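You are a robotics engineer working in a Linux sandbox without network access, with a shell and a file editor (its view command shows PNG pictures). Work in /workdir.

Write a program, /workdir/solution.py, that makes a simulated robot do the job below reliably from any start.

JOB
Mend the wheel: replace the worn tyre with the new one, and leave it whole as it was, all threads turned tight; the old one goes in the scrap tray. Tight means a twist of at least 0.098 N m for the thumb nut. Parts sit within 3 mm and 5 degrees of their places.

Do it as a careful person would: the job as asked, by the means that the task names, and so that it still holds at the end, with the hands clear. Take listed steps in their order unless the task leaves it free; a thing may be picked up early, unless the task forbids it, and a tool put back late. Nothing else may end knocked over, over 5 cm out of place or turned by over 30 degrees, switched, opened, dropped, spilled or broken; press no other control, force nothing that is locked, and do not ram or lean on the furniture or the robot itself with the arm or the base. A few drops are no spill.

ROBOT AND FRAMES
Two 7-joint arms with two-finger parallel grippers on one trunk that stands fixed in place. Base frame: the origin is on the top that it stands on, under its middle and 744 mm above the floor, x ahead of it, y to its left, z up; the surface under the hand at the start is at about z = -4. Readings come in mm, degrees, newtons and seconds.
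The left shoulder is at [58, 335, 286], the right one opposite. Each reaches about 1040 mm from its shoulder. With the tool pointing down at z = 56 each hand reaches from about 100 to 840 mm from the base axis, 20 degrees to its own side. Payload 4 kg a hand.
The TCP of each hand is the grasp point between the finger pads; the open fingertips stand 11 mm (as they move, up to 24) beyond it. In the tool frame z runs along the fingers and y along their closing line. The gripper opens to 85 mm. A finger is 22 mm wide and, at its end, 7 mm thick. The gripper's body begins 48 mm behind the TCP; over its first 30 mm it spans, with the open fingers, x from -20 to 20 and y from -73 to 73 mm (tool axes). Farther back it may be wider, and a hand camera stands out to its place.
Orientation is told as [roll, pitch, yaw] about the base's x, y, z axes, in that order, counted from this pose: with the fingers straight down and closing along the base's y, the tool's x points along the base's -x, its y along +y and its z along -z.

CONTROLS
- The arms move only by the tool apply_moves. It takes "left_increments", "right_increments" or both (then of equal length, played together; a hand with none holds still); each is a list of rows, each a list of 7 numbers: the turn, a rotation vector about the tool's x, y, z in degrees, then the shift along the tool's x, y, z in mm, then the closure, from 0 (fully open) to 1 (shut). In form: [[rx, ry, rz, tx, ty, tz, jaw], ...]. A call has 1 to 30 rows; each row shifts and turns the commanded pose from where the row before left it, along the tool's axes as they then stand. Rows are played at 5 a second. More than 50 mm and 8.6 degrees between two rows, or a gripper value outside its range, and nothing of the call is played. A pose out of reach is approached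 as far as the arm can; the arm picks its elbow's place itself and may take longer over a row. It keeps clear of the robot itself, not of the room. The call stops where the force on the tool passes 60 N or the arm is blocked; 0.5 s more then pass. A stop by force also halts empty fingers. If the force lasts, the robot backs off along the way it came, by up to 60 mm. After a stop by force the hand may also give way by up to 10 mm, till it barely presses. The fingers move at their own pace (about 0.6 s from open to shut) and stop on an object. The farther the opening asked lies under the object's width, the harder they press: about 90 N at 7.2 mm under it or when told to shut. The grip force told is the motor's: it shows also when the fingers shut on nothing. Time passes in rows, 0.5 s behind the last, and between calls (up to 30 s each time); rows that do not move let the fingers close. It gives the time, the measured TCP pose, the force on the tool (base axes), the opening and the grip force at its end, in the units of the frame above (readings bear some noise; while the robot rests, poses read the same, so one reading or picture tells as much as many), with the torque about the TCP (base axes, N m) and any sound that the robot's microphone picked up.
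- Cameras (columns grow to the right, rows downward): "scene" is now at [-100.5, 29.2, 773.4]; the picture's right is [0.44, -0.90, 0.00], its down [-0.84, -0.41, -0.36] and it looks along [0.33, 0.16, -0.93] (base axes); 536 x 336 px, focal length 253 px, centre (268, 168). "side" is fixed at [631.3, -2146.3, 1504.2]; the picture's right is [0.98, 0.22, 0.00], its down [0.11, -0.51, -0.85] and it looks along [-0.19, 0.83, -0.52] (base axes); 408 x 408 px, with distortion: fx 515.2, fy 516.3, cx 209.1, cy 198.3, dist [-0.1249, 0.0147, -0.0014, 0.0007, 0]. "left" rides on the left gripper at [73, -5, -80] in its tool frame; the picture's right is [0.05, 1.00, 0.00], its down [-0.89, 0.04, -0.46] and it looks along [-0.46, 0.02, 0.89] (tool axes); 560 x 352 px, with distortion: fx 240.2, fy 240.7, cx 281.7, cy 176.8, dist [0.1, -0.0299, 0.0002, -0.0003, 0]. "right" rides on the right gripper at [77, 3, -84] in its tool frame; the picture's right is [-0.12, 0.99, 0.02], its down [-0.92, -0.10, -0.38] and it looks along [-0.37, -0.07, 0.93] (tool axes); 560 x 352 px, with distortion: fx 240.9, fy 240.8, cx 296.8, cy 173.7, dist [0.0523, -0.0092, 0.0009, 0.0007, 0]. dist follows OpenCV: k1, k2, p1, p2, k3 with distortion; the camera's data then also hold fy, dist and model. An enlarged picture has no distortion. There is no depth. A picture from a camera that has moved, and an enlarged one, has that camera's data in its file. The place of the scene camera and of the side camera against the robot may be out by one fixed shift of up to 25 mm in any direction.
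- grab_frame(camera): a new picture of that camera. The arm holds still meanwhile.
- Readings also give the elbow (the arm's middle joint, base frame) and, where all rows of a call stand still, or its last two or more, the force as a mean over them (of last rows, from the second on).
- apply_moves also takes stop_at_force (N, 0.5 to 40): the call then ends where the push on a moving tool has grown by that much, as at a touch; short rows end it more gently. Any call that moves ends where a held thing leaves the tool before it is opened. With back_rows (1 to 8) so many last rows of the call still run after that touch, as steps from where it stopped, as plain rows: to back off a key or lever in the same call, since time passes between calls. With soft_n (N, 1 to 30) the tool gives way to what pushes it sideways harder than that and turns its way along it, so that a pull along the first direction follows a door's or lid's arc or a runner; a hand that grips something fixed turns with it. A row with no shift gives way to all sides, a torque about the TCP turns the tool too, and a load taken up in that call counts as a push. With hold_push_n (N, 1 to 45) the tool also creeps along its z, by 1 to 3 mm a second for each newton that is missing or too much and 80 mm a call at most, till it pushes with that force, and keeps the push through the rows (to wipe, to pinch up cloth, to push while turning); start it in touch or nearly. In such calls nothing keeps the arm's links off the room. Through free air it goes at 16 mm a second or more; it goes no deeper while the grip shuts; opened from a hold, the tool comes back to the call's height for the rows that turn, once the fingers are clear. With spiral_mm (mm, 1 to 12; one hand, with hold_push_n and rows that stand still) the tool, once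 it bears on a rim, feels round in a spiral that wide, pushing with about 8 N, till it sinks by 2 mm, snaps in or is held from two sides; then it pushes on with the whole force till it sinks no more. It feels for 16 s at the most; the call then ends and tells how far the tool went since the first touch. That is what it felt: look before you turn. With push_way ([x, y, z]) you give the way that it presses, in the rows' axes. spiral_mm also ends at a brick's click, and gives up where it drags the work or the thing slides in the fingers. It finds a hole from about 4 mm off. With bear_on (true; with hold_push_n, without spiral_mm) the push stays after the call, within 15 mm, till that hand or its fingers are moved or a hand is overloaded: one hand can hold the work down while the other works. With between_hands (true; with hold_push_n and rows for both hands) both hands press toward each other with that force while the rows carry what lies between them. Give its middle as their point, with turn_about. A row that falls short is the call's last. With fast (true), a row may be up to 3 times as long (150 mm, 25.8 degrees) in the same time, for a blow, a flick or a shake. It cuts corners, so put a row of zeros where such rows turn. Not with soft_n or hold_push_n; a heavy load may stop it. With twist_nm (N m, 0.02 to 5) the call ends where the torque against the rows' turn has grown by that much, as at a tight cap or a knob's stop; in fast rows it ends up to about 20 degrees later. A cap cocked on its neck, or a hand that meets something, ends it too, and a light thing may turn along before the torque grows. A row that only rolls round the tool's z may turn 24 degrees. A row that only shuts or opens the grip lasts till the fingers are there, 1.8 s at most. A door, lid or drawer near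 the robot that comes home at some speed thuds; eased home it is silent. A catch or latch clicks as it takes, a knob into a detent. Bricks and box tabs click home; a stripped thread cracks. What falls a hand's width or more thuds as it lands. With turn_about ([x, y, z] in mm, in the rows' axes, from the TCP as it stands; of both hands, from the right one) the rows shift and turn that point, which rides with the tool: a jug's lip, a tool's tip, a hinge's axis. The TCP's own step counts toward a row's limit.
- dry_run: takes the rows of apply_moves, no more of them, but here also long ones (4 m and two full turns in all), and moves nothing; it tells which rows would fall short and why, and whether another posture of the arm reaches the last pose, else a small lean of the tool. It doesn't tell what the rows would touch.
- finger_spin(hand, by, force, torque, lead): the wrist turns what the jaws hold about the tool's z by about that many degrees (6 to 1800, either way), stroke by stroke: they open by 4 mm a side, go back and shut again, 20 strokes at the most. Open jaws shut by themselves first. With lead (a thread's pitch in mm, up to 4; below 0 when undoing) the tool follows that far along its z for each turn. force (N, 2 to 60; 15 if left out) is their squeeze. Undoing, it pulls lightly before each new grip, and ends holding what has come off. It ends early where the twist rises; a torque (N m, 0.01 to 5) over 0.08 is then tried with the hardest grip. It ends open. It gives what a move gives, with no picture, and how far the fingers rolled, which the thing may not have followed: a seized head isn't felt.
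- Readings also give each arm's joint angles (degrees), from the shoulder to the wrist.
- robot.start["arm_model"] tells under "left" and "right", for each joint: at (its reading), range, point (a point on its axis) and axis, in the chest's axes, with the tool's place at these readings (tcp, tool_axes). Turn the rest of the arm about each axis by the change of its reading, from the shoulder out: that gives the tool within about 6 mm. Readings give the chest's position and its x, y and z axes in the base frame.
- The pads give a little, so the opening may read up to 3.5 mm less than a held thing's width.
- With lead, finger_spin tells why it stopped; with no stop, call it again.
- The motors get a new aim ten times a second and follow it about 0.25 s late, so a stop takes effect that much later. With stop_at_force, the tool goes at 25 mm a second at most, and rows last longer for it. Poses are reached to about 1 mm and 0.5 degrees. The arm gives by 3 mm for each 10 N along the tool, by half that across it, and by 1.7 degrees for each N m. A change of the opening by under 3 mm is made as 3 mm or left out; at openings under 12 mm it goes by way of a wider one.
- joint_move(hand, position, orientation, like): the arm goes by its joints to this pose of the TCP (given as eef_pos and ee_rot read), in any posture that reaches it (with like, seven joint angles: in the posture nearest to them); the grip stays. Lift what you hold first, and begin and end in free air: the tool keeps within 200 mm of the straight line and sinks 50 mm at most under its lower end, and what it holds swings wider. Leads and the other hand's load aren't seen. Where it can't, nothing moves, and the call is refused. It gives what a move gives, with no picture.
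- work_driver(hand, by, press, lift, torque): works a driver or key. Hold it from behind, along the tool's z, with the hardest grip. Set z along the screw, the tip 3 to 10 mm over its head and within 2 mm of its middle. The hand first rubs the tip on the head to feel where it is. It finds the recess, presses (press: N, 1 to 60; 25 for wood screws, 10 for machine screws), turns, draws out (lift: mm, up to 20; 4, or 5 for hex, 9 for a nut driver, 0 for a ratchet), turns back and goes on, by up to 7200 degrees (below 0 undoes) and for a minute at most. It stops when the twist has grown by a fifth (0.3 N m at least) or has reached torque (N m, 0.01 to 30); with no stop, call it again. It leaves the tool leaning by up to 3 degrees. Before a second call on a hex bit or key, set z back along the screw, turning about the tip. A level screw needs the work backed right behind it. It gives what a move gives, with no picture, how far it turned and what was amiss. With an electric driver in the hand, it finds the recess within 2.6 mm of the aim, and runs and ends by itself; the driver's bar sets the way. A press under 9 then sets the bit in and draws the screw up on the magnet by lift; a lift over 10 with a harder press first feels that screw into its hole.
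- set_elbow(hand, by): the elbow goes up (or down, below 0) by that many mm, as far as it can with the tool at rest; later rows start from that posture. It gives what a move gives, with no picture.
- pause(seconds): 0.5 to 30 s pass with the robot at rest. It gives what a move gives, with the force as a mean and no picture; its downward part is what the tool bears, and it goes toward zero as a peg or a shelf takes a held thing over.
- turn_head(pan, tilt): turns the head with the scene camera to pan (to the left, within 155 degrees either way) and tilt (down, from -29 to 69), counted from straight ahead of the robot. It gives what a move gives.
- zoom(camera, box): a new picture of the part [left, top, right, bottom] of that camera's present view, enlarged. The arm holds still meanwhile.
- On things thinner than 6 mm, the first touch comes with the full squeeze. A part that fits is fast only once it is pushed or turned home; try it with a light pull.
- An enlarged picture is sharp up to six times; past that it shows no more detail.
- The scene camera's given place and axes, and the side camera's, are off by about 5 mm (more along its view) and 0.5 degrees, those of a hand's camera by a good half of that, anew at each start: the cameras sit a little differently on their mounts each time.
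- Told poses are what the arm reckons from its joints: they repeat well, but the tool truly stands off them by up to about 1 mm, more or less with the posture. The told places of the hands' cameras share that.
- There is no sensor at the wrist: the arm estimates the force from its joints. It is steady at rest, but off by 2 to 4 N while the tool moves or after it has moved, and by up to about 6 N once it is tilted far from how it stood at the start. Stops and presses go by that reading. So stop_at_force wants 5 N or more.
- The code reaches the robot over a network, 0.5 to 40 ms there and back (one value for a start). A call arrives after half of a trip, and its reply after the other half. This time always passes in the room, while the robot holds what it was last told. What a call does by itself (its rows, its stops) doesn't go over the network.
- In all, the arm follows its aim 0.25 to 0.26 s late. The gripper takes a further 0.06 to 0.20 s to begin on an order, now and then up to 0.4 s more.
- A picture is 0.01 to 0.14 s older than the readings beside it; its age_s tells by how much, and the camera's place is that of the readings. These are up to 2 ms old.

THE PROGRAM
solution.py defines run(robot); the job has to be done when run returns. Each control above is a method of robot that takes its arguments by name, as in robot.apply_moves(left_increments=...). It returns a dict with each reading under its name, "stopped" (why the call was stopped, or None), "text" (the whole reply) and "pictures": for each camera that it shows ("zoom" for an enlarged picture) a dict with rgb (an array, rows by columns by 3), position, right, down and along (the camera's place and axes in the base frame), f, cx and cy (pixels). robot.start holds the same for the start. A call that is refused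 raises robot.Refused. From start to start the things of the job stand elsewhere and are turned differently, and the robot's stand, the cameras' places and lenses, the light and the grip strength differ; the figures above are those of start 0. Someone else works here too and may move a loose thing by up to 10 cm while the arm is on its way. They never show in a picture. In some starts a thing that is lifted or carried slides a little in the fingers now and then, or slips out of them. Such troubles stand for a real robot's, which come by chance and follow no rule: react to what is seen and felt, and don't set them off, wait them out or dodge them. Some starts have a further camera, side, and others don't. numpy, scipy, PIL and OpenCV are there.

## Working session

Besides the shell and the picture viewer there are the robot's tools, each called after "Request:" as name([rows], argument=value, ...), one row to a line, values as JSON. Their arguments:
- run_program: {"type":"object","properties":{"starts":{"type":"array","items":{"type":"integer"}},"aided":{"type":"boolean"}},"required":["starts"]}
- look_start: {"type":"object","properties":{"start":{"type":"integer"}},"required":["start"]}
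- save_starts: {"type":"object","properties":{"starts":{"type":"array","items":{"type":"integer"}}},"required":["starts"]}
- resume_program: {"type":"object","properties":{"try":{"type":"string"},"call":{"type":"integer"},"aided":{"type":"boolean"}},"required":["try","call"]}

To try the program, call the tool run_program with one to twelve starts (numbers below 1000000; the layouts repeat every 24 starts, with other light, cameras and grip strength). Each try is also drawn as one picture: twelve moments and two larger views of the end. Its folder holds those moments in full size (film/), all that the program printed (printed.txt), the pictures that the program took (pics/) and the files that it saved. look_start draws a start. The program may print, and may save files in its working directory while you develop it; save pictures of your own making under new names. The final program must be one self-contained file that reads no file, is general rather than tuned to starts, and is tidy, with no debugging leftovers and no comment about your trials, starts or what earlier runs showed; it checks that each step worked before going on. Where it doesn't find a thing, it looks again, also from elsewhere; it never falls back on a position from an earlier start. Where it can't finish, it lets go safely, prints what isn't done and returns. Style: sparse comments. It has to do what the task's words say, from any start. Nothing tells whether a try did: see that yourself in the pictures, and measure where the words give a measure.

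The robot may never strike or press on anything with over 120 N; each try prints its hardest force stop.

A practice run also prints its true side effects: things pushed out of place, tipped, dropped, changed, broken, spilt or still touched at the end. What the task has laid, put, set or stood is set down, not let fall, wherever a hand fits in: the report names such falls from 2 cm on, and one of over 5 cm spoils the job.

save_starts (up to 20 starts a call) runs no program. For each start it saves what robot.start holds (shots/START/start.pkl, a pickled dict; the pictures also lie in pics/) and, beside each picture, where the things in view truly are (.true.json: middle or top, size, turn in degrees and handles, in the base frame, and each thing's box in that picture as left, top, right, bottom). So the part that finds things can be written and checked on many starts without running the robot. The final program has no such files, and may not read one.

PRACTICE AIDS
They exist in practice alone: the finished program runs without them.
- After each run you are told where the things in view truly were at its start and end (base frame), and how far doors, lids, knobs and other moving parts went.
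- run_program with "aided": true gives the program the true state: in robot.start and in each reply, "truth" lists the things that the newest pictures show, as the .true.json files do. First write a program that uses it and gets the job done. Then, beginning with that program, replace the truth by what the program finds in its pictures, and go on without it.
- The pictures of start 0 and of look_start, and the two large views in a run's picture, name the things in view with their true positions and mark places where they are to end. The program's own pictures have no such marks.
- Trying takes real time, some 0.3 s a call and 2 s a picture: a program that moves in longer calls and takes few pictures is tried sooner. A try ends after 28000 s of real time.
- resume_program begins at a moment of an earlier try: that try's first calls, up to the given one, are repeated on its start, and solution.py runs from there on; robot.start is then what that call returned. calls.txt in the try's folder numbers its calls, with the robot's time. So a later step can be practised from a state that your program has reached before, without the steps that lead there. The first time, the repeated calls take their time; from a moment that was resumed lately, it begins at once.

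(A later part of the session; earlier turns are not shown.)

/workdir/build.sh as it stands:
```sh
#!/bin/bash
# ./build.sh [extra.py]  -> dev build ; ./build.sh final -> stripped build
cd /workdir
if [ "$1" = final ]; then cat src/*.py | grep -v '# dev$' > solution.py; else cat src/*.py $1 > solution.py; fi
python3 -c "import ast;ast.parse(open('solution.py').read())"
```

Request:
run_program(starts=[7008,7009,7010,7011,7012,7013,7014,7015,7016,7017,7018,7019])

```text
start 7008: the program ran to its end; ended at 1065 s after 489 calls; force stops 0; side effects: none; picture: runs/065_start7008/film.png
truly, at the start (base frame, mm): new tyre middle [65.0, 522.0, 9.0], turned -50.0 degrees; outer rim middle [121.0, 184.0, 57.0], turned -84.0 degrees; reflector ring middle [121.0, 184.0, 62.0], turned -84.0 degrees; thumb nut middle [121.0, 184.0, 93.0], turned 150.0 degrees; axle cap middle [121.0, 184.0, 105.0], turned -84.0 degrees; worn tyre middle [121.0, 184.0, 40.0], turned -84.0 degrees; scrap tray top [220.0, -165.0, 0.0], turned -101.0 degrees; wheel leaflet middle [360.0, 220.0, 125.0], turned -104.0 degrees; scrap tray middle [220.0, -165.0, 8.0], turned -101.0 degrees
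truly, at the end (base frame, mm): new tyre middle [121.0, 185.0, 40.0], turned -172.0 degrees; outer rim middle [121.0, 185.0, 57.0], turned -84.0 degrees; reflector ring middle [121.0, 185.0, 62.0], turned -84.0 degrees; flanged bush middle [121.0, 185.0, 71.0], turned -84.0 degrees; thumb nut middle [121.0, 184.0, 92.0], turned -36.0 degrees; axle cap middle [121.0, 184.0, 105.0], turned -84.0 degrees; worn tyre middle [217.0, -167.0, 12.0], turned -84.0 degrees; scrap tray top [220.0, -164.0, 0.0], turned -101.0 degrees; oil can middle [532.0, -323.0, 89.0], turned -86.0 degrees; scrap tray middle [220.0, -164.0, 8.0], turned -101.0 degrees
The wheel is mended and the worn tyre is in the scrap tray.

start 7009: the program ran to its end; ended at 1154 s after 536 calls; force stops 0; side effects: none; picture: runs/065_start7009/film.png
truly, at the start (base frame, mm): new tyre middle [-163.0, 364.0, 3.0], turned -96.0 degrees; outer rim middle [52.0, 152.0, 54.0], turned 134.0 degrees; reflector ring middle [52.0, 152.0, 59.0], turned 134.0 degrees; thumb nut middle [52.0, 152.0, 91.0], turned 134.0 degrees; axle cap middle [52.0, 152.0, 104.0], turned 134.0 degrees; worn tyre middle [52.0, 152.0, 36.0], turned 134.0 degrees; scrap tray top [345.0, -155.0, -6.0], turned -172.0 degrees; scrap tray middle [345.0, -155.0, 2.0], turned -172.0 degrees
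truly, at the end (base frame, mm): inner rim middle [52.0, 152.0, 27.0], turned 135.0 degrees; new tyre middle [53.0, 152.0, 36.0], turned 5.0 degrees; outer rim middle [52.0, 152.0, 54.0], turned 134.0 degrees; reflector ring middle [52.0, 152.0, 59.0], turned 134.0 degrees; flanged bush middle [52.0, 152.0, 69.0], turned 134.0 degrees; axle spacer middle [52.0, 152.0, 81.0], turned 135.0 degrees; thumb nut middle [52.0, 152.0, 91.0], turned 177.0 degrees; axle cap middle [52.0, 152.0, 104.0], turned 134.0 degrees; worn tyre middle [348.0, -151.0, 7.0], turned 158.0 degrees; scrap tray top [345.0, -155.0, -6.0], turned -172.0 degrees; scrap tray middle [345.0, -155.0, 2.0], turned -172.0 degrees
The wheel is mended and the worn tyre is in the scrap tray.

start 7010: the program ran to its end; ended at 1094 s after 509 calls; force stops 0; side effects: none; picture: runs/065_start7010/film.png
truly, at the start (base frame, mm): new tyre middle [259.0, 380.0, 7.0], turned -27.0 degrees; outer rim middle [155.0, 135.0, 59.0], turned -96.0 degrees; reflector ring middle [155.0, 135.0, 64.0], turned -96.0 degrees; flanged bush middle [155.0, 135.0, 74.0], turned -96.0 degrees; thumb nut middle [155.0, 135.0, 96.0], turned -96.0 degrees; axle cap middle [155.0, 135.0, 110.0], turned -96.0 degrees; worn tyre middle [155.0, 135.0, 41.0], turned -96.0 degrees; scrap tray top [235.0, -122.0, -1.0], turned -139.0 degrees; wheel leaflet middle [506.0, 16.0, 130.0], turned -92.0 degrees; scrap tray middle [235.0, -122.0, 7.0], turned -139.0 degrees
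truly, at the end (base frame, mm): new tyre middle [155.0, 136.0, 41.0], turned 25.0 degrees; outer rim middle [154.0, 135.0, 59.0], turned -95.0 degrees; reflector ring middle [155.0, 134.0, 64.0], turned -95.0 degrees; flanged bush middle [154.0, 135.0, 74.0], turned -95.0 degrees; axle spacer middle [155.0, 135.0, 86.0], turned -95.0 degrees; thumb nut middle [155.0, 135.0, 96.0], turned 169.0 degrees; axle cap middle [155.0, 135.0, 110.0], turned -94.0 degrees; worn tyre middle [235.0, -119.0, 11.0], turned -65.0 degrees; scrap tray top [236.0, -122.0, -1.0], turned -139.0 degrees; oil can middle [495.0, -450.0, 81.0], turned -156.0 degrees
The wheel is mended and the worn tyre is in the scrap tray.

start 7011: the program ran to its end; ended at 1009 s after 486 calls; force stops 0; side effects: none; picture: runs/065_start7011/film.png
truly, at the start (base frame, mm): new tyre middle [161.0, -18.0, 11.0], turned -60.0 degrees; outer rim middle [118.0, 191.0, 60.0], turned 94.0 degrees; reflector ring middle [118.0, 191.0, 65.0], turned 94.0 degrees; thumb nut middle [118.0, 191.0, 97.0], turned -176.0 degrees; axle cap middle [118.0, 191.0, 109.0], turned 94.0 degrees; worn tyre middle [118.0, 191.0, 44.0], turned 94.0 degrees; scrap tray top [111.0, 574.0, 3.0], turned 89.0 degrees
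truly, at the end (base frame, mm): inner rim middle [118.0, 191.0, 35.0], turned 94.0 degrees; new tyre middle [118.0, 192.0, 44.0], turned -102.0 degrees; outer rim middle [118.0, 191.0, 60.0], turned 94.0 degrees; reflector ring middle [119.0, 191.0, 65.0], turned 94.0 degrees; flanged bush middle [118.0, 191.0, 75.0], turned 94.0 degrees; axle spacer middle [118.0, 191.0, 86.0], turned 85.0 degrees; thumb nut middle [118.0, 191.0, 96.0], turned -160.0 degrees; axle cap middle [118.0, 191.0, 109.0], turned 93.0 degrees; worn tyre middle [107.0, 578.0, 15.0], turned 108.0 degrees; scrap tray middle [111.0, 574.0, 11.0], turned 89.0 degrees
The wheel is mended and the worn tyre is in the scrap tray.

start 7012: the program ran to its end; ended at 1090 s after 514 calls; force stops 0; side effects: none; picture: runs/065_start7012/film.png
truly, at the start (base frame, mm): new tyre middle [-153.0, 124.0, 8.0], turned -125.0 degrees; outer rim middle [104.0, -127.0, 56.0], turned -45.0 degrees; reflector ring middle [104.0, -127.0, 61.0], turned -45.0 degrees; thumb nut middle [104.0, -127.0, 91.0], turned -45.0 degrees; axle cap middle [104.0, -127.0, 104.0], turned -45.0 degrees; worn tyre middle [104.0, -127.0, 40.0], turned -45.0 degrees; scrap tray top [265.0, -331.0, 0.0], turned -51.0 degrees; wheel leaflet middle [319.0, 83.0, 132.0], turned -55.0 degrees; scrap tray middle [265.0, -331.0, 8.0], turned -51.0 degrees; oil can middle [789.0, -265.0, 97.0], turned -116.0 degrees
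truly, at the end (base frame, mm): new tyre middle [104.0, -127.0, 40.0], turned -167.0 degrees; outer rim middle [104.0, -127.0, 56.0], turned -45.0 degrees; reflector ring middle [104.0, -127.0, 61.0], turned -45.0 degrees; flanged bush middle [104.0, -127.0, 70.0], turned -45.0 degrees; axle spacer middle [104.0, -126.0, 81.0], turned -33.0 degrees; thumb nut middle [104.0, -127.0, 91.0], turned 133.0 degrees; axle cap middle [104.0, -127.0, 104.0], turned -47.0 degrees; worn tyre middle [262.0, -331.0, 12.0], turned -30.0 degrees; scrap tray top [265.0, -331.0, 0.0], turned -51.0 degrees; wheel leaflet middle [319.0, 83.0, 132.0], turned -55.0 degrees; scrap tray middle [265.0, -331.0, 8.0], turned -51.0 degrees
The wheel is mended and the worn tyre is in the scrap tray.

start 7013: the program ran to its end; ended at 1063 s after 508 calls; force stops 0; side effects: none; picture: runs/065_start7013/film.png
truly, at the start (base frame, mm): new tyre middle [144.0, -106.0, 10.0], turned 180.0 degrees; outer rim middle [273.0, -308.0, 58.0], turned -40.0 degrees; reflector ring middle [273.0, -308.0, 63.0], turned -40.0 degrees; flanged bush middle [273.0, -308.0, 72.0], turned -40.0 degrees; thumb nut middle [273.0, -308.0, 93.0], turned -40.0 degrees; axle cap middle [273.0, -308.0, 106.0], turned -40.0 degrees; worn tyre middle [273.0, -308.0, 41.0], turned -40.0 degrees; scrap tray top [478.0, -555.0, 1.0], turned -44.0 degrees; wheel leaflet middle [473.0, -67.0, 131.0], turned -43.0 degrees; scrap tray middle [478.0, -555.0, 9.0], turned -44.0 degrees
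truly, at the end (base frame, mm): new tyre middle [272.0, -308.0, 41.0], turned -165.0 degrees; outer rim middle [273.0, -308.0, 58.0], turned -40.0 degrees; reflector ring middle [273.0, -308.0, 63.0], turned -40.0 degrees; flanged bush middle [273.0, -308.0, 72.0], turned -40.0 degrees; axle spacer middle [273.0, -309.0, 83.0], turned -48.0 degrees; thumb nut middle [273.0, -308.0, 93.0], turned -62.0 degrees; axle cap middle [273.0, -308.0, 106.0], turned -42.0 degrees; worn tyre middle [476.0, -556.0, 13.0], turned -26.0 degrees; scrap tray top [478.0, -555.0, 1.0], turned -44.0 degrees; wheel leaflet middle [473.0, -67.0, 131.0], turned -43.0 degrees; scrap tray middle [478.0, -555.0, 9.0], turned -44.0 degrees
The wheel is mended and the worn tyre is in the scrap tray.

start 7014: the program ran to its end; ended at 1055 s after 517 calls; force stops 0; side effects: none; picture: runs/065_start7014/film.png
truly, at the start (base frame, mm): new tyre middle [194.0, -483.0, 2.0], turned 102.0 degrees; outer rim middle [164.0, -89.0, 51.0], turned -83.0 degrees; reflector ring middle [164.0, -89.0, 56.0], turned -83.0 degrees; thumb nut middle [164.0, -89.0, 87.0], turned -83.0 degrees; axle cap middle [164.0, -89.0, 100.0], turned -83.0 degrees; worn tyre middle [164.0, -89.0, 34.0], turned -83.0 degrees; scrap tray top [152.0, 122.0, -6.0], turned -85.0 degrees; wheel leaflet middle [427.0, -15.0, 113.0], turned -85.0 degrees; scrap tray middle [152.0, 122.0, 2.0], turned -85.0 degrees
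truly, at the end (base frame, mm): new tyre middle [164.0, -88.0, 34.0], turned 75.0 degrees; outer rim middle [164.0, -88.0, 51.0], turned -83.0 degrees; reflector ring middle [164.0, -88.0, 56.0], turned -83.0 degrees; flanged bush middle [164.0, -88.0, 66.0], turned -83.0 degrees; axle spacer middle [164.0, -88.0, 77.0], turned -160.0 degrees; thumb nut middle [164.0, -89.0, 87.0], turned 146.0 degrees; axle cap middle [164.0, -89.0, 100.0], turned -82.0 degrees; worn tyre middle [147.0, 123.0, 6.0], turned -68.0 degrees; scrap tray top [153.0, 122.0, -6.0], turned -85.0 degrees; oil can middle [566.0, -515.0, 76.0], turned -124.0 degrees
The wheel is mended and the worn tyre is in the scrap tray.

start 7015: the program ran to its end; ended at 1021 s after 489 calls; force stops 0; side effects: none; picture: runs/065_start7015/film.png
truly, at the start (base frame, mm): new tyre middle [269.0, -249.0, 7.0], turned -59.0 degrees; outer rim middle [172.0, -2.0, 55.0], turned 84.0 degrees; reflector ring middle [172.0, -2.0, 60.0], turned 84.0 degrees; thumb nut middle [172.0, -2.0, 91.0], turned 84.0 degrees; axle cap middle [172.0, -2.0, 104.0], turned 84.0 degrees; worn tyre middle [172.0, -2.0, 39.0], turned 84.0 degrees; scrap tray top [227.0, 187.0, -2.0], turned 61.0 degrees; scrap tray middle [227.0, 187.0, 6.0], turned 61.0 degrees
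truly, at the end (base frame, mm): new tyre middle [172.0, -3.0, 39.0], turned -59.0 degrees; outer rim middle [172.0, -2.0, 55.0], turned 84.0 degrees; reflector ring middle [173.0, -2.0, 60.0], turned 84.0 degrees; flanged bush middle [172.0, -2.0, 70.0], turned 84.0 degrees; axle spacer middle [172.0, -3.0, 81.0], turned 84.0 degrees; thumb nut middle [172.0, -2.0, 91.0], turned 153.0 degrees; axle cap middle [172.0, -2.0, 104.0], turned 84.0 degrees; worn tyre middle [232.0, 178.0, 11.0], turned 83.0 degrees; scrap tray top [227.0, 188.0, -2.0], turned 62.0 degrees; oil can middle [-158.0, 573.0, 92.0], turned 91.0 degrees
The wheel is mended and the worn tyre is in the scrap tray.

start 7016: the program ran to its end; ended at 1074 s after 510 calls; force stops 0; side effects: none; picture: runs/065_start7016/film.png
truly, at the start (base frame, mm): new tyre middle [249.0, 448.0, 7.0], turned -63.0 degrees; outer rim middle [135.0, 173.0, 55.0], turned -89.0 degrees; reflector ring middle [135.0, 173.0, 60.0], turned -89.0 degrees; thumb nut middle [135.0, 173.0, 90.0], turned -89.0 degrees; worn tyre middle [135.0, 173.0, 38.0], turned -89.0 degrees; scrap tray top [276.0, -172.0, -2.0], turned -88.0 degrees; wheel leaflet middle [494.0, 74.0, 123.0], turned -93.0 degrees; scrap tray middle [276.0, -172.0, 6.0], turned -88.0 degrees
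truly, at the end (base frame, mm): new tyre middle [134.0, 173.0, 38.0], turned -43.0 degrees; outer rim middle [135.0, 173.0, 55.0], turned -88.0 degrees; reflector ring middle [135.0, 173.0, 60.0], turned -88.0 degrees; flanged bush middle [135.0, 173.0, 69.0], turned -88.0 degrees; axle spacer middle [134.0, 173.0, 80.0], turned -89.0 degrees; thumb nut middle [135.0, 173.0, 90.0], turned -63.0 degrees; axle cap middle [135.0, 173.0, 103.0], turned -89.0 degrees; worn tyre middle [274.0, -168.0, 10.0], turned -50.0 degrees; scrap tray top [276.0, -172.0, -2.0], turned -88.0 degrees; oil can middle [573.0, -351.0, 82.0], turned -72.0 degrees
The wheel is mended and the worn tyre is in the scrap tray.

start 7017: the program ran to its end; ended at 1041 s after 504 calls; force stops 0; side effects: none; picture: runs/065_start7017/film.png
truly, at the start (base frame, mm): new tyre middle [168.0, 28.0, 6.0], turned -125.0 degrees; outer rim middle [88.0, -185.0, 54.0], turned -94.0 degrees; reflector ring middle [88.0, -185.0, 60.0], turned -94.0 degrees; thumb nut middle [88.0, -185.0, 90.0], turned -94.0 degrees; axle cap middle [88.0, -185.0, 103.0], turned -94.0 degrees; worn tyre middle [88.0, -185.0, 38.0], turned -94.0 degrees; scrap tray top [22.0, -562.0, -3.0], turned -119.0 degrees; wheel leaflet middle [407.0, -152.0, 121.0], turned -81.0 degrees; oil can middle [375.0, -771.0, 90.0], turned -136.0 degrees
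truly, at the end (base frame, mm): new tyre middle [88.0, -185.0, 38.0], turned -139.0 degrees; outer rim middle [88.0, -185.0, 54.0], turned -94.0 degrees; reflector ring middle [87.0, -185.0, 60.0], turned -94.0 degrees; flanged bush middle [88.0, -185.0, 69.0], turned -93.0 degrees; axle spacer middle [87.0, -185.0, 80.0], turned -94.0 degrees; thumb nut middle [88.0, -185.0, 90.0], turned -46.0 degrees; axle cap middle [88.0, -185.0, 103.0], turned -95.0 degrees; worn tyre middle [18.0, -566.0, 10.0], turned -151.0 degrees; scrap tray top [22.0, -562.0, -3.0], turned -119.0 degrees; oil can middle [375.0, -771.0, 90.0], turned -136.0 degrees; scrap tray middle [22.0, -562.0, 5.0], turned -119.0 degrees
The wheel is mended and the worn tyre is in the scrap tray.

start 7018: the program ran to its end; ended at 1138 s after 528 calls; force stops 0; side effects: none; picture: runs/065_start7018/film.png
truly, at the start (base frame, mm): new tyre middle [180.0, 491.0, 6.0], turned 127.0 degrees; outer rim middle [83.0, 145.0, 55.0], turned -91.0 degrees; reflector ring middle [83.0, 145.0, 60.0], turned -91.0 degrees; thumb nut middle [83.0, 145.0, 91.0], turned -91.0 degrees; axle cap middle [83.0, 145.0, 104.0], turned -91.0 degrees; worn tyre middle [83.0, 145.0, 38.0], turned -91.0 degrees; scrap tray top [9.0, -165.0, -3.0], turned -91.0 degrees; wheel leaflet middle [358.0, 72.0, 120.0], turned -96.0 degrees
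truly, at the end (base frame, mm): inner rim middle [83.0, 145.0, 29.0], turned -90.0 degrees; new tyre middle [82.0, 145.0, 38.0], turned -1.0 degrees; outer rim middle [83.0, 145.0, 55.0], turned -90.0 degrees; reflector ring middle [83.0, 144.0, 60.0], turned -90.0 degrees; flanged bush middle [83.0, 145.0, 70.0], turned -90.0 degrees; thumb nut middle [83.0, 145.0, 91.0], turned -132.0 degrees; axle cap middle [83.0, 145.0, 104.0], turned -91.0 degrees; worn tyre middle [11.0, -173.0, 10.0], turned -112.0 degrees; scrap tray top [9.0, -165.0, -3.0], turned -91.0 degrees; oil can middle [484.0, -356.0, 82.0], turned -128.0 degrees
The wheel is mended and the worn tyre is in the scrap tray.

start 7019: the program ran to its end; ended at 1039 s after 518 calls; force stops 0; side effects: none; picture: runs/065_start7019/film.png
truly, at the start (base frame, mm): new tyre middle [177.0, 48.0, 8.0], turned 168.0 degrees; outer rim middle [176.0, -158.0, 57.0], turned -84.0 degrees; reflector ring middle [176.0, -158.0, 63.0], turned -84.0 degrees; thumb nut middle [176.0, -158.0, 94.0], turned -84.0 degrees; axle cap middle [176.0, -158.0, 107.0], turned -84.0 degrees; worn tyre middle [176.0, -158.0, 41.0], turned -84.0 degrees; scrap tray top [280.0, -398.0, -1.0], turned -77.0 degrees; wheel leaflet middle [516.0, -162.0, 128.0], turned -84.0 degrees; scrap tray middle [280.0, -398.0, 8.0], turned -77.0 degrees; oil can middle [571.0, -696.0, 96.0], turned -145.0 degrees
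truly, at the end (base frame, mm): new tyre middle [176.0, -159.0, 41.0], turned 168.0 degrees; outer rim middle [177.0, -159.0, 57.0], turned -84.0 degrees; reflector ring middle [176.0, -159.0, 63.0], turned -84.0 degrees; flanged bush middle [177.0, -159.0, 72.0], turned -84.0 degrees; axle spacer middle [177.0, -159.0, 84.0], turned -81.0 degrees; thumb nut middle [176.0, -158.0, 94.0], turned -100.0 degrees; axle cap middle [176.0, -158.0, 107.0], turned -7.0 degrees; worn tyre middle [276.0, -406.0, 12.0], turned 3.0 degrees; scrap tray top [280.0, -398.0, -1.0], turned -77.0 degrees; oil can middle [571.0, -696.0, 96.0], turned -145.0 degrees; scrap tray middle [280.0, -398.0, 8.0], turned -77.0 degrees
The wheel is mended and the worn tyre is in the scrap tray.
```

```bash
cd /workdir && ls runs/065_start7009 && tail -n 30 runs/065_start7009/calls.txt | cut -c1-260; cat runs/065_start7009/printed.txt | tail
```

```text
calls.txt
film
film.png
pics
printed.txt
solution.py
507 1116.8 s zoom
508 1117.7 s apply_moves
509 1118.4 s apply_moves
510 1119.2 s apply_moves
511 1119.9 s apply_moves
512 1122.2 s apply_moves
513 1122.9 s apply_moves
514 1124.4 s apply_moves
515 1125.1 s apply_moves
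516 1126.0 s apply_moves
517 1126.9 s apply_moves
518 1126.9 s zoom
519 1128.1 s apply_moves
520 1128.9 s apply_moves
521 1129.6 s apply_moves
522 1130.3 s apply_moves
523 1134.5 s apply_moves
524 1136.1 s apply_moves
525 1137.5 s apply_moves
526 1138.8 s apply_moves
527 1140.1 s apply_moves
528 1141.4 s apply_moves
529 1142.7 s apply_moves
530 1143.8 s apply_moves
531 1144.7 s apply_moves
532 1145.6 s apply_moves
533 1147.7 s apply_moves
534 1148.4 s apply_moves
535 1152.5 s apply_moves
536 1154.2 s apply_moves
The wheel is mended and the worn tyre is in the scrap tray.
```

Request:
run_program(starts=[7020,7021,7022,7023,7024,7025,7026,7027,7028,7029,7030,7031])

```text
start 7020: the program ran to its end; ended at 1020 s after 488 calls; force stops 0; side effects: none; picture: runs/066_start7020/film.png
truly, at the start (base frame, mm): new tyre middle [161.0, 81.0, 9.0], turned 68.0 degrees; outer rim middle [161.0, -167.0, 60.0], turned -93.0 degrees; reflector ring middle [161.0, -167.0, 65.0], turned -93.0 degrees; thumb nut middle [161.0, -167.0, 98.0], turned -93.0 degrees; axle cap middle [161.0, -167.0, 111.0], turned -93.0 degrees; worn tyre middle [161.0, -167.0, 43.0], turned -93.0 degrees; scrap tray top [178.0, -516.0, 0.0], turned -95.0 degrees; oil can middle [537.0, -646.0, 87.0], turned -128.0 degrees; wheel leaflet middle [455.0, -118.0, 129.0], turned -94.0 degrees; scrap tray middle [178.0, -516.0, 9.0], turned -95.0 degrees
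truly, at the end (base frame, mm): new tyre middle [160.0, -167.0, 43.0], turned 74.0 degrees; outer rim middle [161.0, -168.0, 60.0], turned -93.0 degrees; reflector ring middle [160.0, -167.0, 65.0], turned -93.0 degrees; flanged bush middle [161.0, -168.0, 75.0], turned -93.0 degrees; axle spacer middle [160.0, -167.0, 87.0], turned -92.0 degrees; thumb nut middle [161.0, -167.0, 98.0], turned 120.0 degrees; axle cap middle [161.0, -167.0, 111.0], turned -95.0 degrees; worn tyre middle [176.0, -520.0, 13.0], turned -99.0 degrees; scrap tray top [178.0, -516.0, 0.0], turned -95.0 degrees; oil can middle [537.0, -646.0, 87.0], turned -128.0 degrees; scrap tray middle [178.0, -516.0, 9.0], turned -95.0 degrees
The wheel is mended and the worn tyre is in the scrap tray.

start 7021: the program ran to its end; ended at 1012 s after 501 calls; force stops 0; side effects: none; picture: runs/066_start7021/film.png
truly, at the start (base frame, mm): new tyre middle [149.0, 158.0, 12.0], turned 23.0 degrees; outer rim middle [171.0, -48.0, 60.0], turned -83.0 degrees; reflector ring middle [171.0, -48.0, 65.0], turned -83.0 degrees; thumb nut middle [171.0, -48.0, 96.0], turned -83.0 degrees; axle cap middle [171.0, -48.0, 109.0], turned -83.0 degrees; worn tyre middle [171.0, -48.0, 44.0], turned -83.0 degrees; scrap tray top [269.0, -346.0, 3.0], turned -29.0 degrees; wheel leaflet middle [509.0, 59.0, 143.0], turned -80.0 degrees; oil can middle [577.0, -487.0, 98.0], turned -78.0 degrees; scrap tray middle [269.0, -346.0, 11.0], turned -29.0 degrees
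truly, at the end (base frame, mm): new tyre middle [170.0, -48.0, 44.0], turned 23.0 degrees; outer rim middle [171.0, -47.0, 60.0], turned -83.0 degrees; reflector ring middle [171.0, -47.0, 65.0], turned -82.0 degrees; flanged bush middle [171.0, -47.0, 75.0], turned -83.0 degrees; axle spacer middle [171.0, -47.0, 86.0], turned -104.0 degrees; thumb nut middle [171.0, -48.0, 96.0], turned -142.0 degrees; axle cap middle [171.0, -48.0, 109.0], turned -83.0 degrees; worn tyre middle [266.0, -347.0, 15.0], turned -82.0 degrees; scrap tray top [269.0, -347.0, 3.0], turned -29.0 degrees; oil can middle [577.0, -487.0, 98.0], turned -78.0 degrees; scrap tray middle [269.0, -347.0, 11.0], turned -29.0 degrees
The wheel is mended and the worn tyre is in the scrap tray.

start 7022: the program ran to its end; ended at 1042 s after 482 calls; force stops 0; side effects: none; picture: runs/066_start7022/film.png
truly, at the start (base frame, mm): new tyre middle [65.0, 489.0, 5.0], turned -110.0 degrees; outer rim middle [142.0, 95.0, 55.0], turned 89.0 degrees; reflector ring middle [142.0, 95.0, 61.0], turned 89.0 degrees; thumb nut middle [142.0, 95.0, 93.0], turned 89.0 degrees; axle cap middle [142.0, 95.0, 106.0], turned 89.0 degrees; worn tyre middle [142.0, 95.0, 38.0], turned 89.0 degrees; scrap tray top [237.0, -110.0, -4.0], turned 81.0 degrees; scrap tray middle [237.0, -110.0, 4.0], turned 81.0 degrees
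truly, at the end (base frame, mm): new tyre middle [142.0, 95.0, 38.0], turned 175.0 degrees; outer rim middle [142.0, 95.0, 55.0], turned 89.0 degrees; reflector ring middle [142.0, 95.0, 61.0], turned 89.0 degrees; flanged bush middle [142.0, 95.0, 71.0], turned 89.0 degrees; axle spacer middle [142.0, 96.0, 82.0], turned 70.0 degrees; thumb nut middle [142.0, 95.0, 93.0], turned -136.0 degrees; axle cap middle [142.0, 95.0, 106.0], turned 89.0 degrees; worn tyre middle [241.0, -112.0, 9.0], turned 90.0 degrees; scrap tray top [237.0, -110.0, -4.0], turned 81.0 degrees; oil can middle [-257.0, 607.0, 84.0], turned 82.0 degrees
The wheel is mended and the worn tyre is in the scrap tray.

start 7023: the program ran to its end; ended at 1045 s after 507 calls; force stops 0; side effects: none; picture: runs/066_start7023/film.png
truly, at the start (base frame, mm): new tyre middle [245.0, -182.0, 11.0], turned 2.0 degrees; outer rim middle [199.0, 221.0, 59.0], turned -96.0 degrees; reflector ring middle [199.0, 221.0, 64.0], turned -96.0 degrees; flanged bush middle [199.0, 221.0, 73.0], turned -96.0 degrees; thumb nut middle [199.0, 221.0, 94.0], turned -96.0 degrees; axle cap middle [199.0, 221.0, 107.0], turned -96.0 degrees; worn tyre middle [199.0, 221.0, 43.0], turned -96.0 degrees; scrap tray top [212.0, 572.0, 3.0], turned -122.0 degrees; wheel leaflet middle [450.0, 188.0, 136.0], turned -107.0 degrees; scrap tray middle [212.0, 572.0, 11.0], turned -122.0 degrees
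truly, at the end (base frame, mm): new tyre middle [199.0, 222.0, 43.0], turned -5.0 degrees; outer rim middle [199.0, 221.0, 59.0], turned -95.0 degrees; reflector ring middle [199.0, 221.0, 64.0], turned -96.0 degrees; flanged bush middle [199.0, 221.0, 73.0], turned -95.0 degrees; axle spacer middle [199.0, 221.0, 85.0], turned -95.0 degrees; thumb nut middle [199.0, 221.0, 94.0], turned 165.0 degrees; axle cap middle [199.0, 221.0, 107.0], turned -97.0 degrees; worn tyre middle [210.0, 572.0, 15.0], turned -104.0 degrees; scrap tray top [212.0, 572.0, 3.0], turned -122.0 degrees; oil can middle [498.0, -351.0, 86.0], turned -88.0 degrees; scrap tray middle [212.0, 572.0, 11.0], turned -122.0 degrees
The wheel is mended and the worn tyre is in the scrap tray.

start 7024: the program ran to its end; ended at 1113 s after 525 calls; force stops 0; side effects: none; picture: runs/066_start7024/film.png
truly, at the start (base frame, mm): new tyre middle [212.0, 512.0, 4.0], turned -152.0 degrees; outer rim middle [195.0, 205.0, 53.0], turned -96.0 degrees; reflector ring middle [195.0, 205.0, 58.0], turned -96.0 degrees; flanged bush middle [195.0, 205.0, 68.0], turned -96.0 degrees; axle spacer middle [195.0, 205.0, 79.0], turned -96.0 degrees; thumb nut middle [195.0, 205.0, 89.0], turned -96.0 degrees; axle cap middle [195.0, 205.0, 102.0], turned -96.0 degrees; worn tyre middle [195.0, 205.0, 36.0], turned -96.0 degrees; scrap tray top [177.0, -16.0, -5.0], turned -107.0 degrees; wheel leaflet middle [472.0, 142.0, 122.0], turned -89.0 degrees; scrap tray middle [177.0, -16.0, 4.0], turned -107.0 degrees
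truly, at the end (base frame, mm): inner rim middle [195.0, 205.0, 27.0], turned -106.0 degrees; new tyre middle [194.0, 205.0, 36.0], turned 98.0 degrees; outer rim middle [195.0, 205.0, 53.0], turned -96.0 degrees; reflector ring middle [195.0, 205.0, 58.0], turned -96.0 degrees; flanged bush middle [195.0, 205.0, 68.0], turned -100.0 degrees; axle spacer middle [196.0, 205.0, 79.0], turned -89.0 degrees; thumb nut middle [195.0, 205.0, 89.0], turned 149.0 degrees; axle cap middle [195.0, 205.0, 102.0], turned -96.0 degrees; worn tyre middle [174.0, -13.0, 8.0], turned -106.0 degrees; scrap tray top [177.0, -16.0, -5.0], turned -107.0 degrees; oil can middle [554.0, -376.0, 78.0], turned -68.0 degrees
The wheel is mended and the worn tyre is in the scrap tray.

start 7025: the program ran to its end; ended at 1138 s after 567 calls; force stops 0; side effects: none; picture: runs/066_start7025/film.png
truly, at the start (base frame, mm): new tyre middle [167.0, 109.0, 11.0], turned 79.0 degrees; outer rim middle [66.0, -181.0, 62.0], turned -95.0 degrees; reflector ring middle [66.0, -181.0, 68.0], turned -95.0 degrees; flanged bush middle [66.0, -181.0, 77.0], turned -95.0 degrees; thumb nut middle [66.0, -181.0, 100.0], turned 70.0 degrees; axle cap middle [66.0, -181.0, 113.0], turned -95.0 degrees; worn tyre middle [66.0, -181.0, 45.0], turned -95.0 degrees; scrap tray top [108.0, -566.0, 2.0], turned -137.0 degrees; wheel leaflet middle [406.0, -225.0, 136.0], turned -87.0 degrees; oil can middle [432.0, -680.0, 94.0], turned -80.0 degrees
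truly, at the end (base frame, mm): new tyre middle [65.0, -181.0, 45.0], turned 154.0 degrees; outer rim middle [65.0, -181.0, 62.0], turned -95.0 degrees; reflector ring middle [65.0, -181.0, 68.0], turned -95.0 degrees; flanged bush middle [65.0, -181.0, 77.0], turned -95.0 degrees; axle spacer middle [66.0, -181.0, 89.0], turned -96.0 degrees; thumb nut middle [66.0, -181.0, 100.0], turned -161.0 degrees; axle cap middle [66.0, -181.0, 113.0], turned -95.0 degrees; worn tyre middle [103.0, -564.0, 15.0], turned -72.0 degrees; scrap tray top [109.0, -566.0, 2.0], turned -137.0 degrees; oil can middle [432.0, -680.0, 94.0], turned -80.0 degrees; scrap tray middle [109.0, -566.0, 11.0], turned -137.0 degrees
The wheel is mended and the worn tyre is in the scrap tray.

start 7026: the program ran to its end; ended at 1073 s after 501 calls; force stops 0; side effects: none; picture: runs/066_start7026/film.png
truly, at the start (base frame, mm): new tyre middle [147.0, 502.0, 10.0], turned -75.0 degrees; outer rim middle [154.0, 189.0, 59.0], turned -85.0 degrees; reflector ring middle [154.0, 189.0, 64.0], turned -85.0 degrees; flanged bush middle [154.0, 189.0, 73.0], turned -85.0 degrees; thumb nut middle [154.0, 189.0, 95.0], turned -85.0 degrees; axle cap middle [154.0, 189.0, 108.0], turned -85.0 degrees; worn tyre middle [154.0, 189.0, 42.0], turned -85.0 degrees; scrap tray top [263.0, -192.0, 1.0], turned -73.0 degrees; wheel leaflet middle [476.0, 243.0, 128.0], turned -75.0 degrees; scrap tray middle [263.0, -192.0, 9.0], turned -73.0 degrees
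truly, at the end (base frame, mm): inner rim middle [154.0, 190.0, 33.0], turned -84.0 degrees; new tyre middle [153.0, 190.0, 42.0], turned -149.0 degrees; outer rim middle [154.0, 190.0, 59.0], turned -86.0 degrees; reflector ring middle [154.0, 190.0, 64.0], turned -86.0 degrees; flanged bush middle [154.0, 190.0, 73.0], turned -86.0 degrees; axle spacer middle [153.0, 189.0, 85.0], turned -85.0 degrees; thumb nut middle [154.0, 189.0, 95.0], turned -163.0 degrees; axle cap middle [154.0, 189.0, 108.0], turned -85.0 degrees; worn tyre middle [260.0, -190.0, 13.0], turned -49.0 degrees; scrap tray top [265.0, -193.0, 1.0], turned -73.0 degrees; oil can middle [578.0, -256.0, 85.0], turned -82.0 degrees; scrap tray middle [265.0, -193.0, 9.0], turned -73.0 degrees
The wheel is mended and the worn tyre is in the scrap tray.

start 7027: the program ran to its end; ended at 1086 s after 500 calls; force stops 0; side effects: none; picture: runs/066_start7027/film.png
truly, at the start (base frame, mm): new tyre middle [190.0, 508.0, 6.0], turned 86.0 degrees; outer rim middle [144.0, 159.0, 56.0], turned -87.0 degrees; reflector ring middle [144.0, 159.0, 61.0], turned -87.0 degrees; flanged bush middle [144.0, 159.0, 71.0], turned -87.0 degrees; thumb nut middle [144.0, 159.0, 93.0], turned -87.0 degrees; axle cap middle [144.0, 159.0, 106.0], turned -87.0 degrees; worn tyre middle [144.0, 159.0, 39.0], turned -87.0 degrees; scrap tray top [268.0, -119.0, -3.0], turned -40.0 degrees; wheel leaflet middle [466.0, 300.0, 121.0], turned -92.0 degrees; scrap tray middle [268.0, -119.0, 6.0], turned -40.0 degrees
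truly, at the end (base frame, mm): inner rim middle [144.0, 159.0, 30.0], turned -87.0 degrees; new tyre middle [143.0, 159.0, 39.0], turned 21.0 degrees; outer rim middle [143.0, 159.0, 56.0], turned -86.0 degrees; reflector ring middle [144.0, 159.0, 61.0], turned -86.0 degrees; flanged bush middle [143.0, 159.0, 71.0], turned -85.0 degrees; axle spacer middle [144.0, 158.0, 83.0], turned -93.0 degrees; thumb nut middle [144.0, 159.0, 93.0], turned 47.0 degrees; axle cap middle [144.0, 159.0, 106.0], turned -86.0 degrees; worn tyre middle [265.0, -119.0, 10.0], turned -101.0 degrees; scrap tray top [268.0, -119.0, -3.0], turned -40.0 degrees; oil can middle [492.0, -300.0, 82.0], turned -125.0 degrees
The wheel is mended and the worn tyre is in the scrap tray.

start 7028: the program ran to its end; ended at 1106 s after 515 calls; force stops 0; side effects: none; picture: runs/066_start7028/film.png
truly, at the start (base frame, mm): new tyre middle [157.0, -474.0, 4.0], turned -177.0 degrees; outer rim middle [177.0, -202.0, 53.0], turned -90.0 degrees; reflector ring middle [177.0, -202.0, 58.0], turned -90.0 degrees; thumb nut middle [177.0, -202.0, 89.0], turned -90.0 degrees; axle cap middle [177.0, -202.0, 102.0], turned -90.0 degrees; worn tyre middle [177.0, -202.0, 36.0], turned -90.0 degrees; scrap tray top [194.0, 104.0, -4.0], turned -62.0 degrees; wheel leaflet middle [518.0, -163.0, 134.0], turned -84.0 degrees; oil can middle [530.0, -691.0, 79.0], turned -91.0 degrees
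truly, at the end (base frame, mm): new tyre middle [176.0, -202.0, 36.0], turned -179.0 degrees; outer rim middle [177.0, -202.0, 53.0], turned -90.0 degrees; reflector ring middle [177.0, -202.0, 58.0], turned -89.0 degrees; flanged bush middle [177.0, -202.0, 68.0], turned -89.0 degrees; thumb nut middle [177.0, -202.0, 89.0], turned -56.0 degrees; axle cap middle [177.0, -202.0, 102.0], turned -93.0 degrees; worn tyre middle [191.0, 104.0, 8.0], turned -169.0 degrees; scrap tray top [194.0, 104.0, -4.0], turned -62.0 degrees; oil can middle [530.0, -691.0, 79.0], turned -91.0 degrees
The wheel is mended and the worn tyre is in the scrap tray.

start 7029: the program ran to its end; ended at 1056 s after 509 calls; force stops 0; side effects: none; picture: runs/066_start7029/film.png
truly, at the start (base frame, mm): new tyre middle [216.0, -14.0, 8.0], turned -138.0 degrees; outer rim middle [147.0, -189.0, 58.0], turned -95.0 degrees; reflector ring middle [147.0, -189.0, 63.0], turned -95.0 degrees; thumb nut middle [147.0, -189.0, 96.0], turned 70.0 degrees; axle cap middle [147.0, -189.0, 108.0], turned -95.0 degrees; worn tyre middle [147.0, -189.0, 41.0], turned -95.0 degrees; wheel leaflet middle [494.0, -272.0, 129.0], turned -92.0 degrees; oil can middle [443.0, -710.0, 93.0], turned -123.0 degrees; scrap tray middle [192.0, -557.0, 7.0], turned -151.0 degrees
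truly, at the end (base frame, mm): new tyre middle [147.0, -190.0, 41.0], turned -138.0 degrees; outer rim middle [147.0, -189.0, 58.0], turned -95.0 degrees; reflector ring middle [147.0, -189.0, 63.0], turned -95.0 degrees; flanged bush middle [147.0, -189.0, 73.0], turned -95.0 degrees; axle spacer middle [148.0, -189.0, 85.0], turned -94.0 degrees; thumb nut middle [147.0, -189.0, 95.0], turned -13.0 degrees; axle cap middle [147.0, -189.0, 108.0], turned -94.0 degrees; worn tyre middle [194.0, -557.0, 12.0], turned -119.0 degrees; scrap tray top [192.0, -557.0, -1.0], turned -151.0 degrees; oil can middle [443.0, -710.0, 93.0], turned -123.0 degrees; scrap tray middle [192.0, -557.0, 7.0], turned -151.0 degrees
The wheel is mended and the worn tyre is in the scrap tray.

start 7030: the program ran to its end; ended at 1006 s after 478 calls; force stops 0; side effects: none; picture: runs/066_start7030/film.png
truly, at the start (base frame, mm): new tyre middle [85.0, -515.0, 10.0], turned 98.0 degrees; outer rim middle [121.0, -156.0, 60.0], turned -96.0 degrees; reflector ring middle [121.0, -156.0, 65.0], turned -96.0 degrees; flanged bush middle [121.0, -156.0, 75.0], turned -96.0 degrees; thumb nut middle [121.0, -156.0, 97.0], turned 108.0 degrees; axle cap middle [121.0, -156.0, 110.0], turned -96.0 degrees; worn tyre middle [121.0, -156.0, 43.0], turned -96.0 degrees; scrap tray top [216.0, 103.0, 2.0], turned -149.0 degrees; wheel leaflet middle [411.0, -275.0, 133.0], turned -93.0 degrees; scrap tray middle [216.0, 103.0, 10.0], turned -149.0 degrees; oil can middle [408.0, -703.0, 98.0], turned -153.0 degrees
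truly, at the end (base frame, mm): new tyre middle [122.0, -157.0, 43.0], turned 173.0 degrees; outer rim middle [121.0, -156.0, 60.0], turned -97.0 degrees; reflector ring middle [121.0, -156.0, 65.0], turned -97.0 degrees; flanged bush middle [121.0, -156.0, 75.0], turned -97.0 degrees; axle spacer middle [121.0, -157.0, 86.0], turned -96.0 degrees; thumb nut middle [121.0, -156.0, 96.0], turned 180.0 degrees; axle cap middle [121.0, -156.0, 109.0], turned -96.0 degrees; worn tyre middle [213.0, 103.0, 14.0], turned -88.0 degrees; scrap tray top [216.0, 103.0, 2.0], turned -149.0 degrees; oil can middle [408.0, -703.0, 98.0], turned -153.0 degrees
The wheel is mended and the worn tyre is in the scrap tray.

start 7031: the program ran to its end; ended at 1094 s after 491 calls; force stops 0; side effects: none; picture: runs/066_start7031/film.png
truly, at the start (base frame, mm): new tyre middle [466.0, 481.0, 6.0], turned -124.0 degrees; outer rim middle [192.0, 222.0, 54.0], turned -96.0 degrees; reflector ring middle [192.0, 222.0, 60.0], turned -96.0 degrees; thumb nut middle [192.0, 222.0, 90.0], turned -96.0 degrees; axle cap middle [192.0, 222.0, 103.0], turned -96.0 degrees; worn tyre middle [192.0, 222.0, 38.0], turned -96.0 degrees; scrap tray top [180.0, -43.0, -2.0], turned -106.0 degrees; wheel leaflet middle [439.0, 111.0, 126.0], turned -93.0 degrees; scrap tray middle [180.0, -43.0, 6.0], turned -106.0 degrees
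truly, at the end (base frame, mm): inner rim middle [192.0, 222.0, 29.0], turned -97.0 degrees; new tyre middle [193.0, 222.0, 38.0], turned -156.0 degrees; outer rim middle [192.0, 223.0, 54.0], turned -96.0 degrees; reflector ring middle [192.0, 223.0, 60.0], turned -96.0 degrees; flanged bush middle [192.0, 223.0, 69.0], turned -96.0 degrees; axle spacer middle [192.0, 223.0, 80.0], turned -100.0 degrees; thumb nut middle [192.0, 222.0, 90.0], turned -28.0 degrees; axle cap middle [192.0, 222.0, 103.0], turned -96.0 degrees; worn tyre middle [179.0, -50.0, 10.0], turned -81.0 degrees; scrap tray top [181.0, -44.0, -2.0], turned -106.0 degrees; oil can middle [515.0, -306.0, 89.0], turned -160.0 degrees
The wheel is mended and the worn tyre is in the scrap tray.
```

```bash
cd /workdir && for d in runs/065_* runs/066_*; do echo "$d calls=$(wc -l < $d/calls.txt) head=$(grep -c turn_head $d/calls.txt) grab=$(grep -c grab_frame $d/calls.txt) zoom=$(grep -c zoom $d/calls.txt) spin=$(grep -c finger_spin $d/calls.txt) elbow=$(grep -c set_elbow $d/calls.txt) jm=$(grep -c joint_move $d/calls.txt)"; done; md5sum solution.py; cat exp.sh; ls runs/066_start7025/pics | grep png | tr '\n' ' '
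```

```text
runs/065_start7008 calls=489 head=12 grab=23 zoom=35 spin=56 elbow=2 jm=0
runs/065_start7009 calls=536 head=12 grab=23 zoom=35 spin=58 elbow=14 jm=1
runs/065_start7010 calls=509 head=12 grab=21 zoom=37 spin=58 elbow=7 jm=0
runs/065_start7011 calls=486 head=12 grab=24 zoom=36 spin=50 elbow=4 jm=1
runs/065_start7012 calls=514 head=12 grab=20 zoom=38 spin=55 elbow=6 jm=1
runs/065_start7013 calls=508 head=12 grab=24 zoom=35 spin=53 elbow=9 jm=0
runs/065_start7014 calls=517 head=12 grab=22 zoom=44 spin=54 elbow=5 jm=1
runs/065_start7015 calls=489 head=12 grab=25 zoom=33 spin=52 elbow=5 jm=1
runs/065_start7016 calls=510 head=12 grab=20 zoom=39 spin=55 elbow=8 jm=1
runs/065_start7017 calls=504 head=12 grab=22 zoom=36 spin=52 elbow=4 jm=0
runs/065_start7018 calls=528 head=12 grab=24 zoom=36 spin=57 elbow=10 jm=0
runs/065_start7019 calls=518 head=12 grab=27 zoom=44 spin=51 elbow=6 jm=0
runs/066_start7020 calls=488 head=12 grab=23 zoom=35 spin=51 elbow=3 jm=1
runs/066_start7021 calls=501 head=12 grab=23 zoom=35 spin=53 elbow=2 jm=0
runs/066_start7022 calls=482 head=12 grab=23 zoom=35 spin=52 elbow=7 jm=0
runs/066_start7023 calls=507 head=12 grab=23 zoom=41 spin=52 elbow=3 jm=0
runs/066_start7024 calls=525 head=12 grab=22 zoom=36 spin=57 elbow=8 jm=0
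runs/066_start7025 calls=567 head=13 grab=31 zoom=43 spin=56 elbow=4 jm=0
runs/066_start7026 calls=501 head=12 grab=21 zoom=37 spin=57 elbow=3 jm=0
runs/066_start7027 calls=500 head=12 grab=22 zoom=36 spin=57 elbow=1 jm=0
runs/066_start7028 calls=515 head=12 grab=25 zoom=38 spin=58 elbow=7 jm=0
runs/066_start7029 calls=509 head=12 grab=21 zoom=40 spin=48 elbow=7 jm=1
runs/066_start7030 calls=478 head=12 grab=23 zoom=35 spin=52 elbow=2 jm=1
runs/066_start7031 calls=491 head=12 grab=22 zoom=36 spin=57 elbow=4 jm=0
a8eb91bd53e9db15ac885ded132b4979  solution.py
#!/bin/bash
cd /workdir; f=runs/$1/state$(printf %02d $2).pkl.gz; (echo "RESUME = '$(base64 -w0 $f)'"; cat $3) > /tmp/resume.py; ./build.sh /tmp/resume.py; python3 -c "import gzip,pickle;print('call',pickle.load(gzip.open('$f'))[1])"
000_left.png 000_right.png 000_scene.png 000_side.png 002_scene.png 004_scene.png 006_scene.png 008_scene.png 009_zoom.png 022_zoom.png 027_right.png 032_left.png 039_zoom.png 042_zoom.png 048_zoom.png 066_scene.png 085_zoom.png 094_scene.png 096_scene.png 099_zoom.png 112_zoom.png 214_scene.png 216_scene.png 219_zoom.png 230_zoom.png 240_scene.png 242_scene.png 245_zoom.png 255_zoom.png 268_scene.png 272_zoom.png 285_zoom.png 292_zoom.png 300_right.png 307_zoom.png 310_left.png 311_zoom.png 312_zoom.png 313_zoom.png 314_zoom.png 320_zoom.png 329_scene.png 333_left.png 341_zoom.png 345_left.png 349_left.png 350_zoom.png 351_zoom.png 360_right.png 373_right.png 374_right.png 377_right.png 386_right.png 389_zoom.png 393_right.png 401_zoom.png 414_left.png 423_zoom.png 425_zoom.png 428_left.png 431_zoom.png 442_zoom.png 448_zoom.png 452_zoom.png 455_left.png 459_zoom.png 471_zoom.png 480_zoom.png 484_left.png 488_zoom.png 496_zoom.png 504_zoom.png 508_zoom.png 569_zoom.png 578_left.png 582_zoom.png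 592_zoom.png 601_zoom.png 
```

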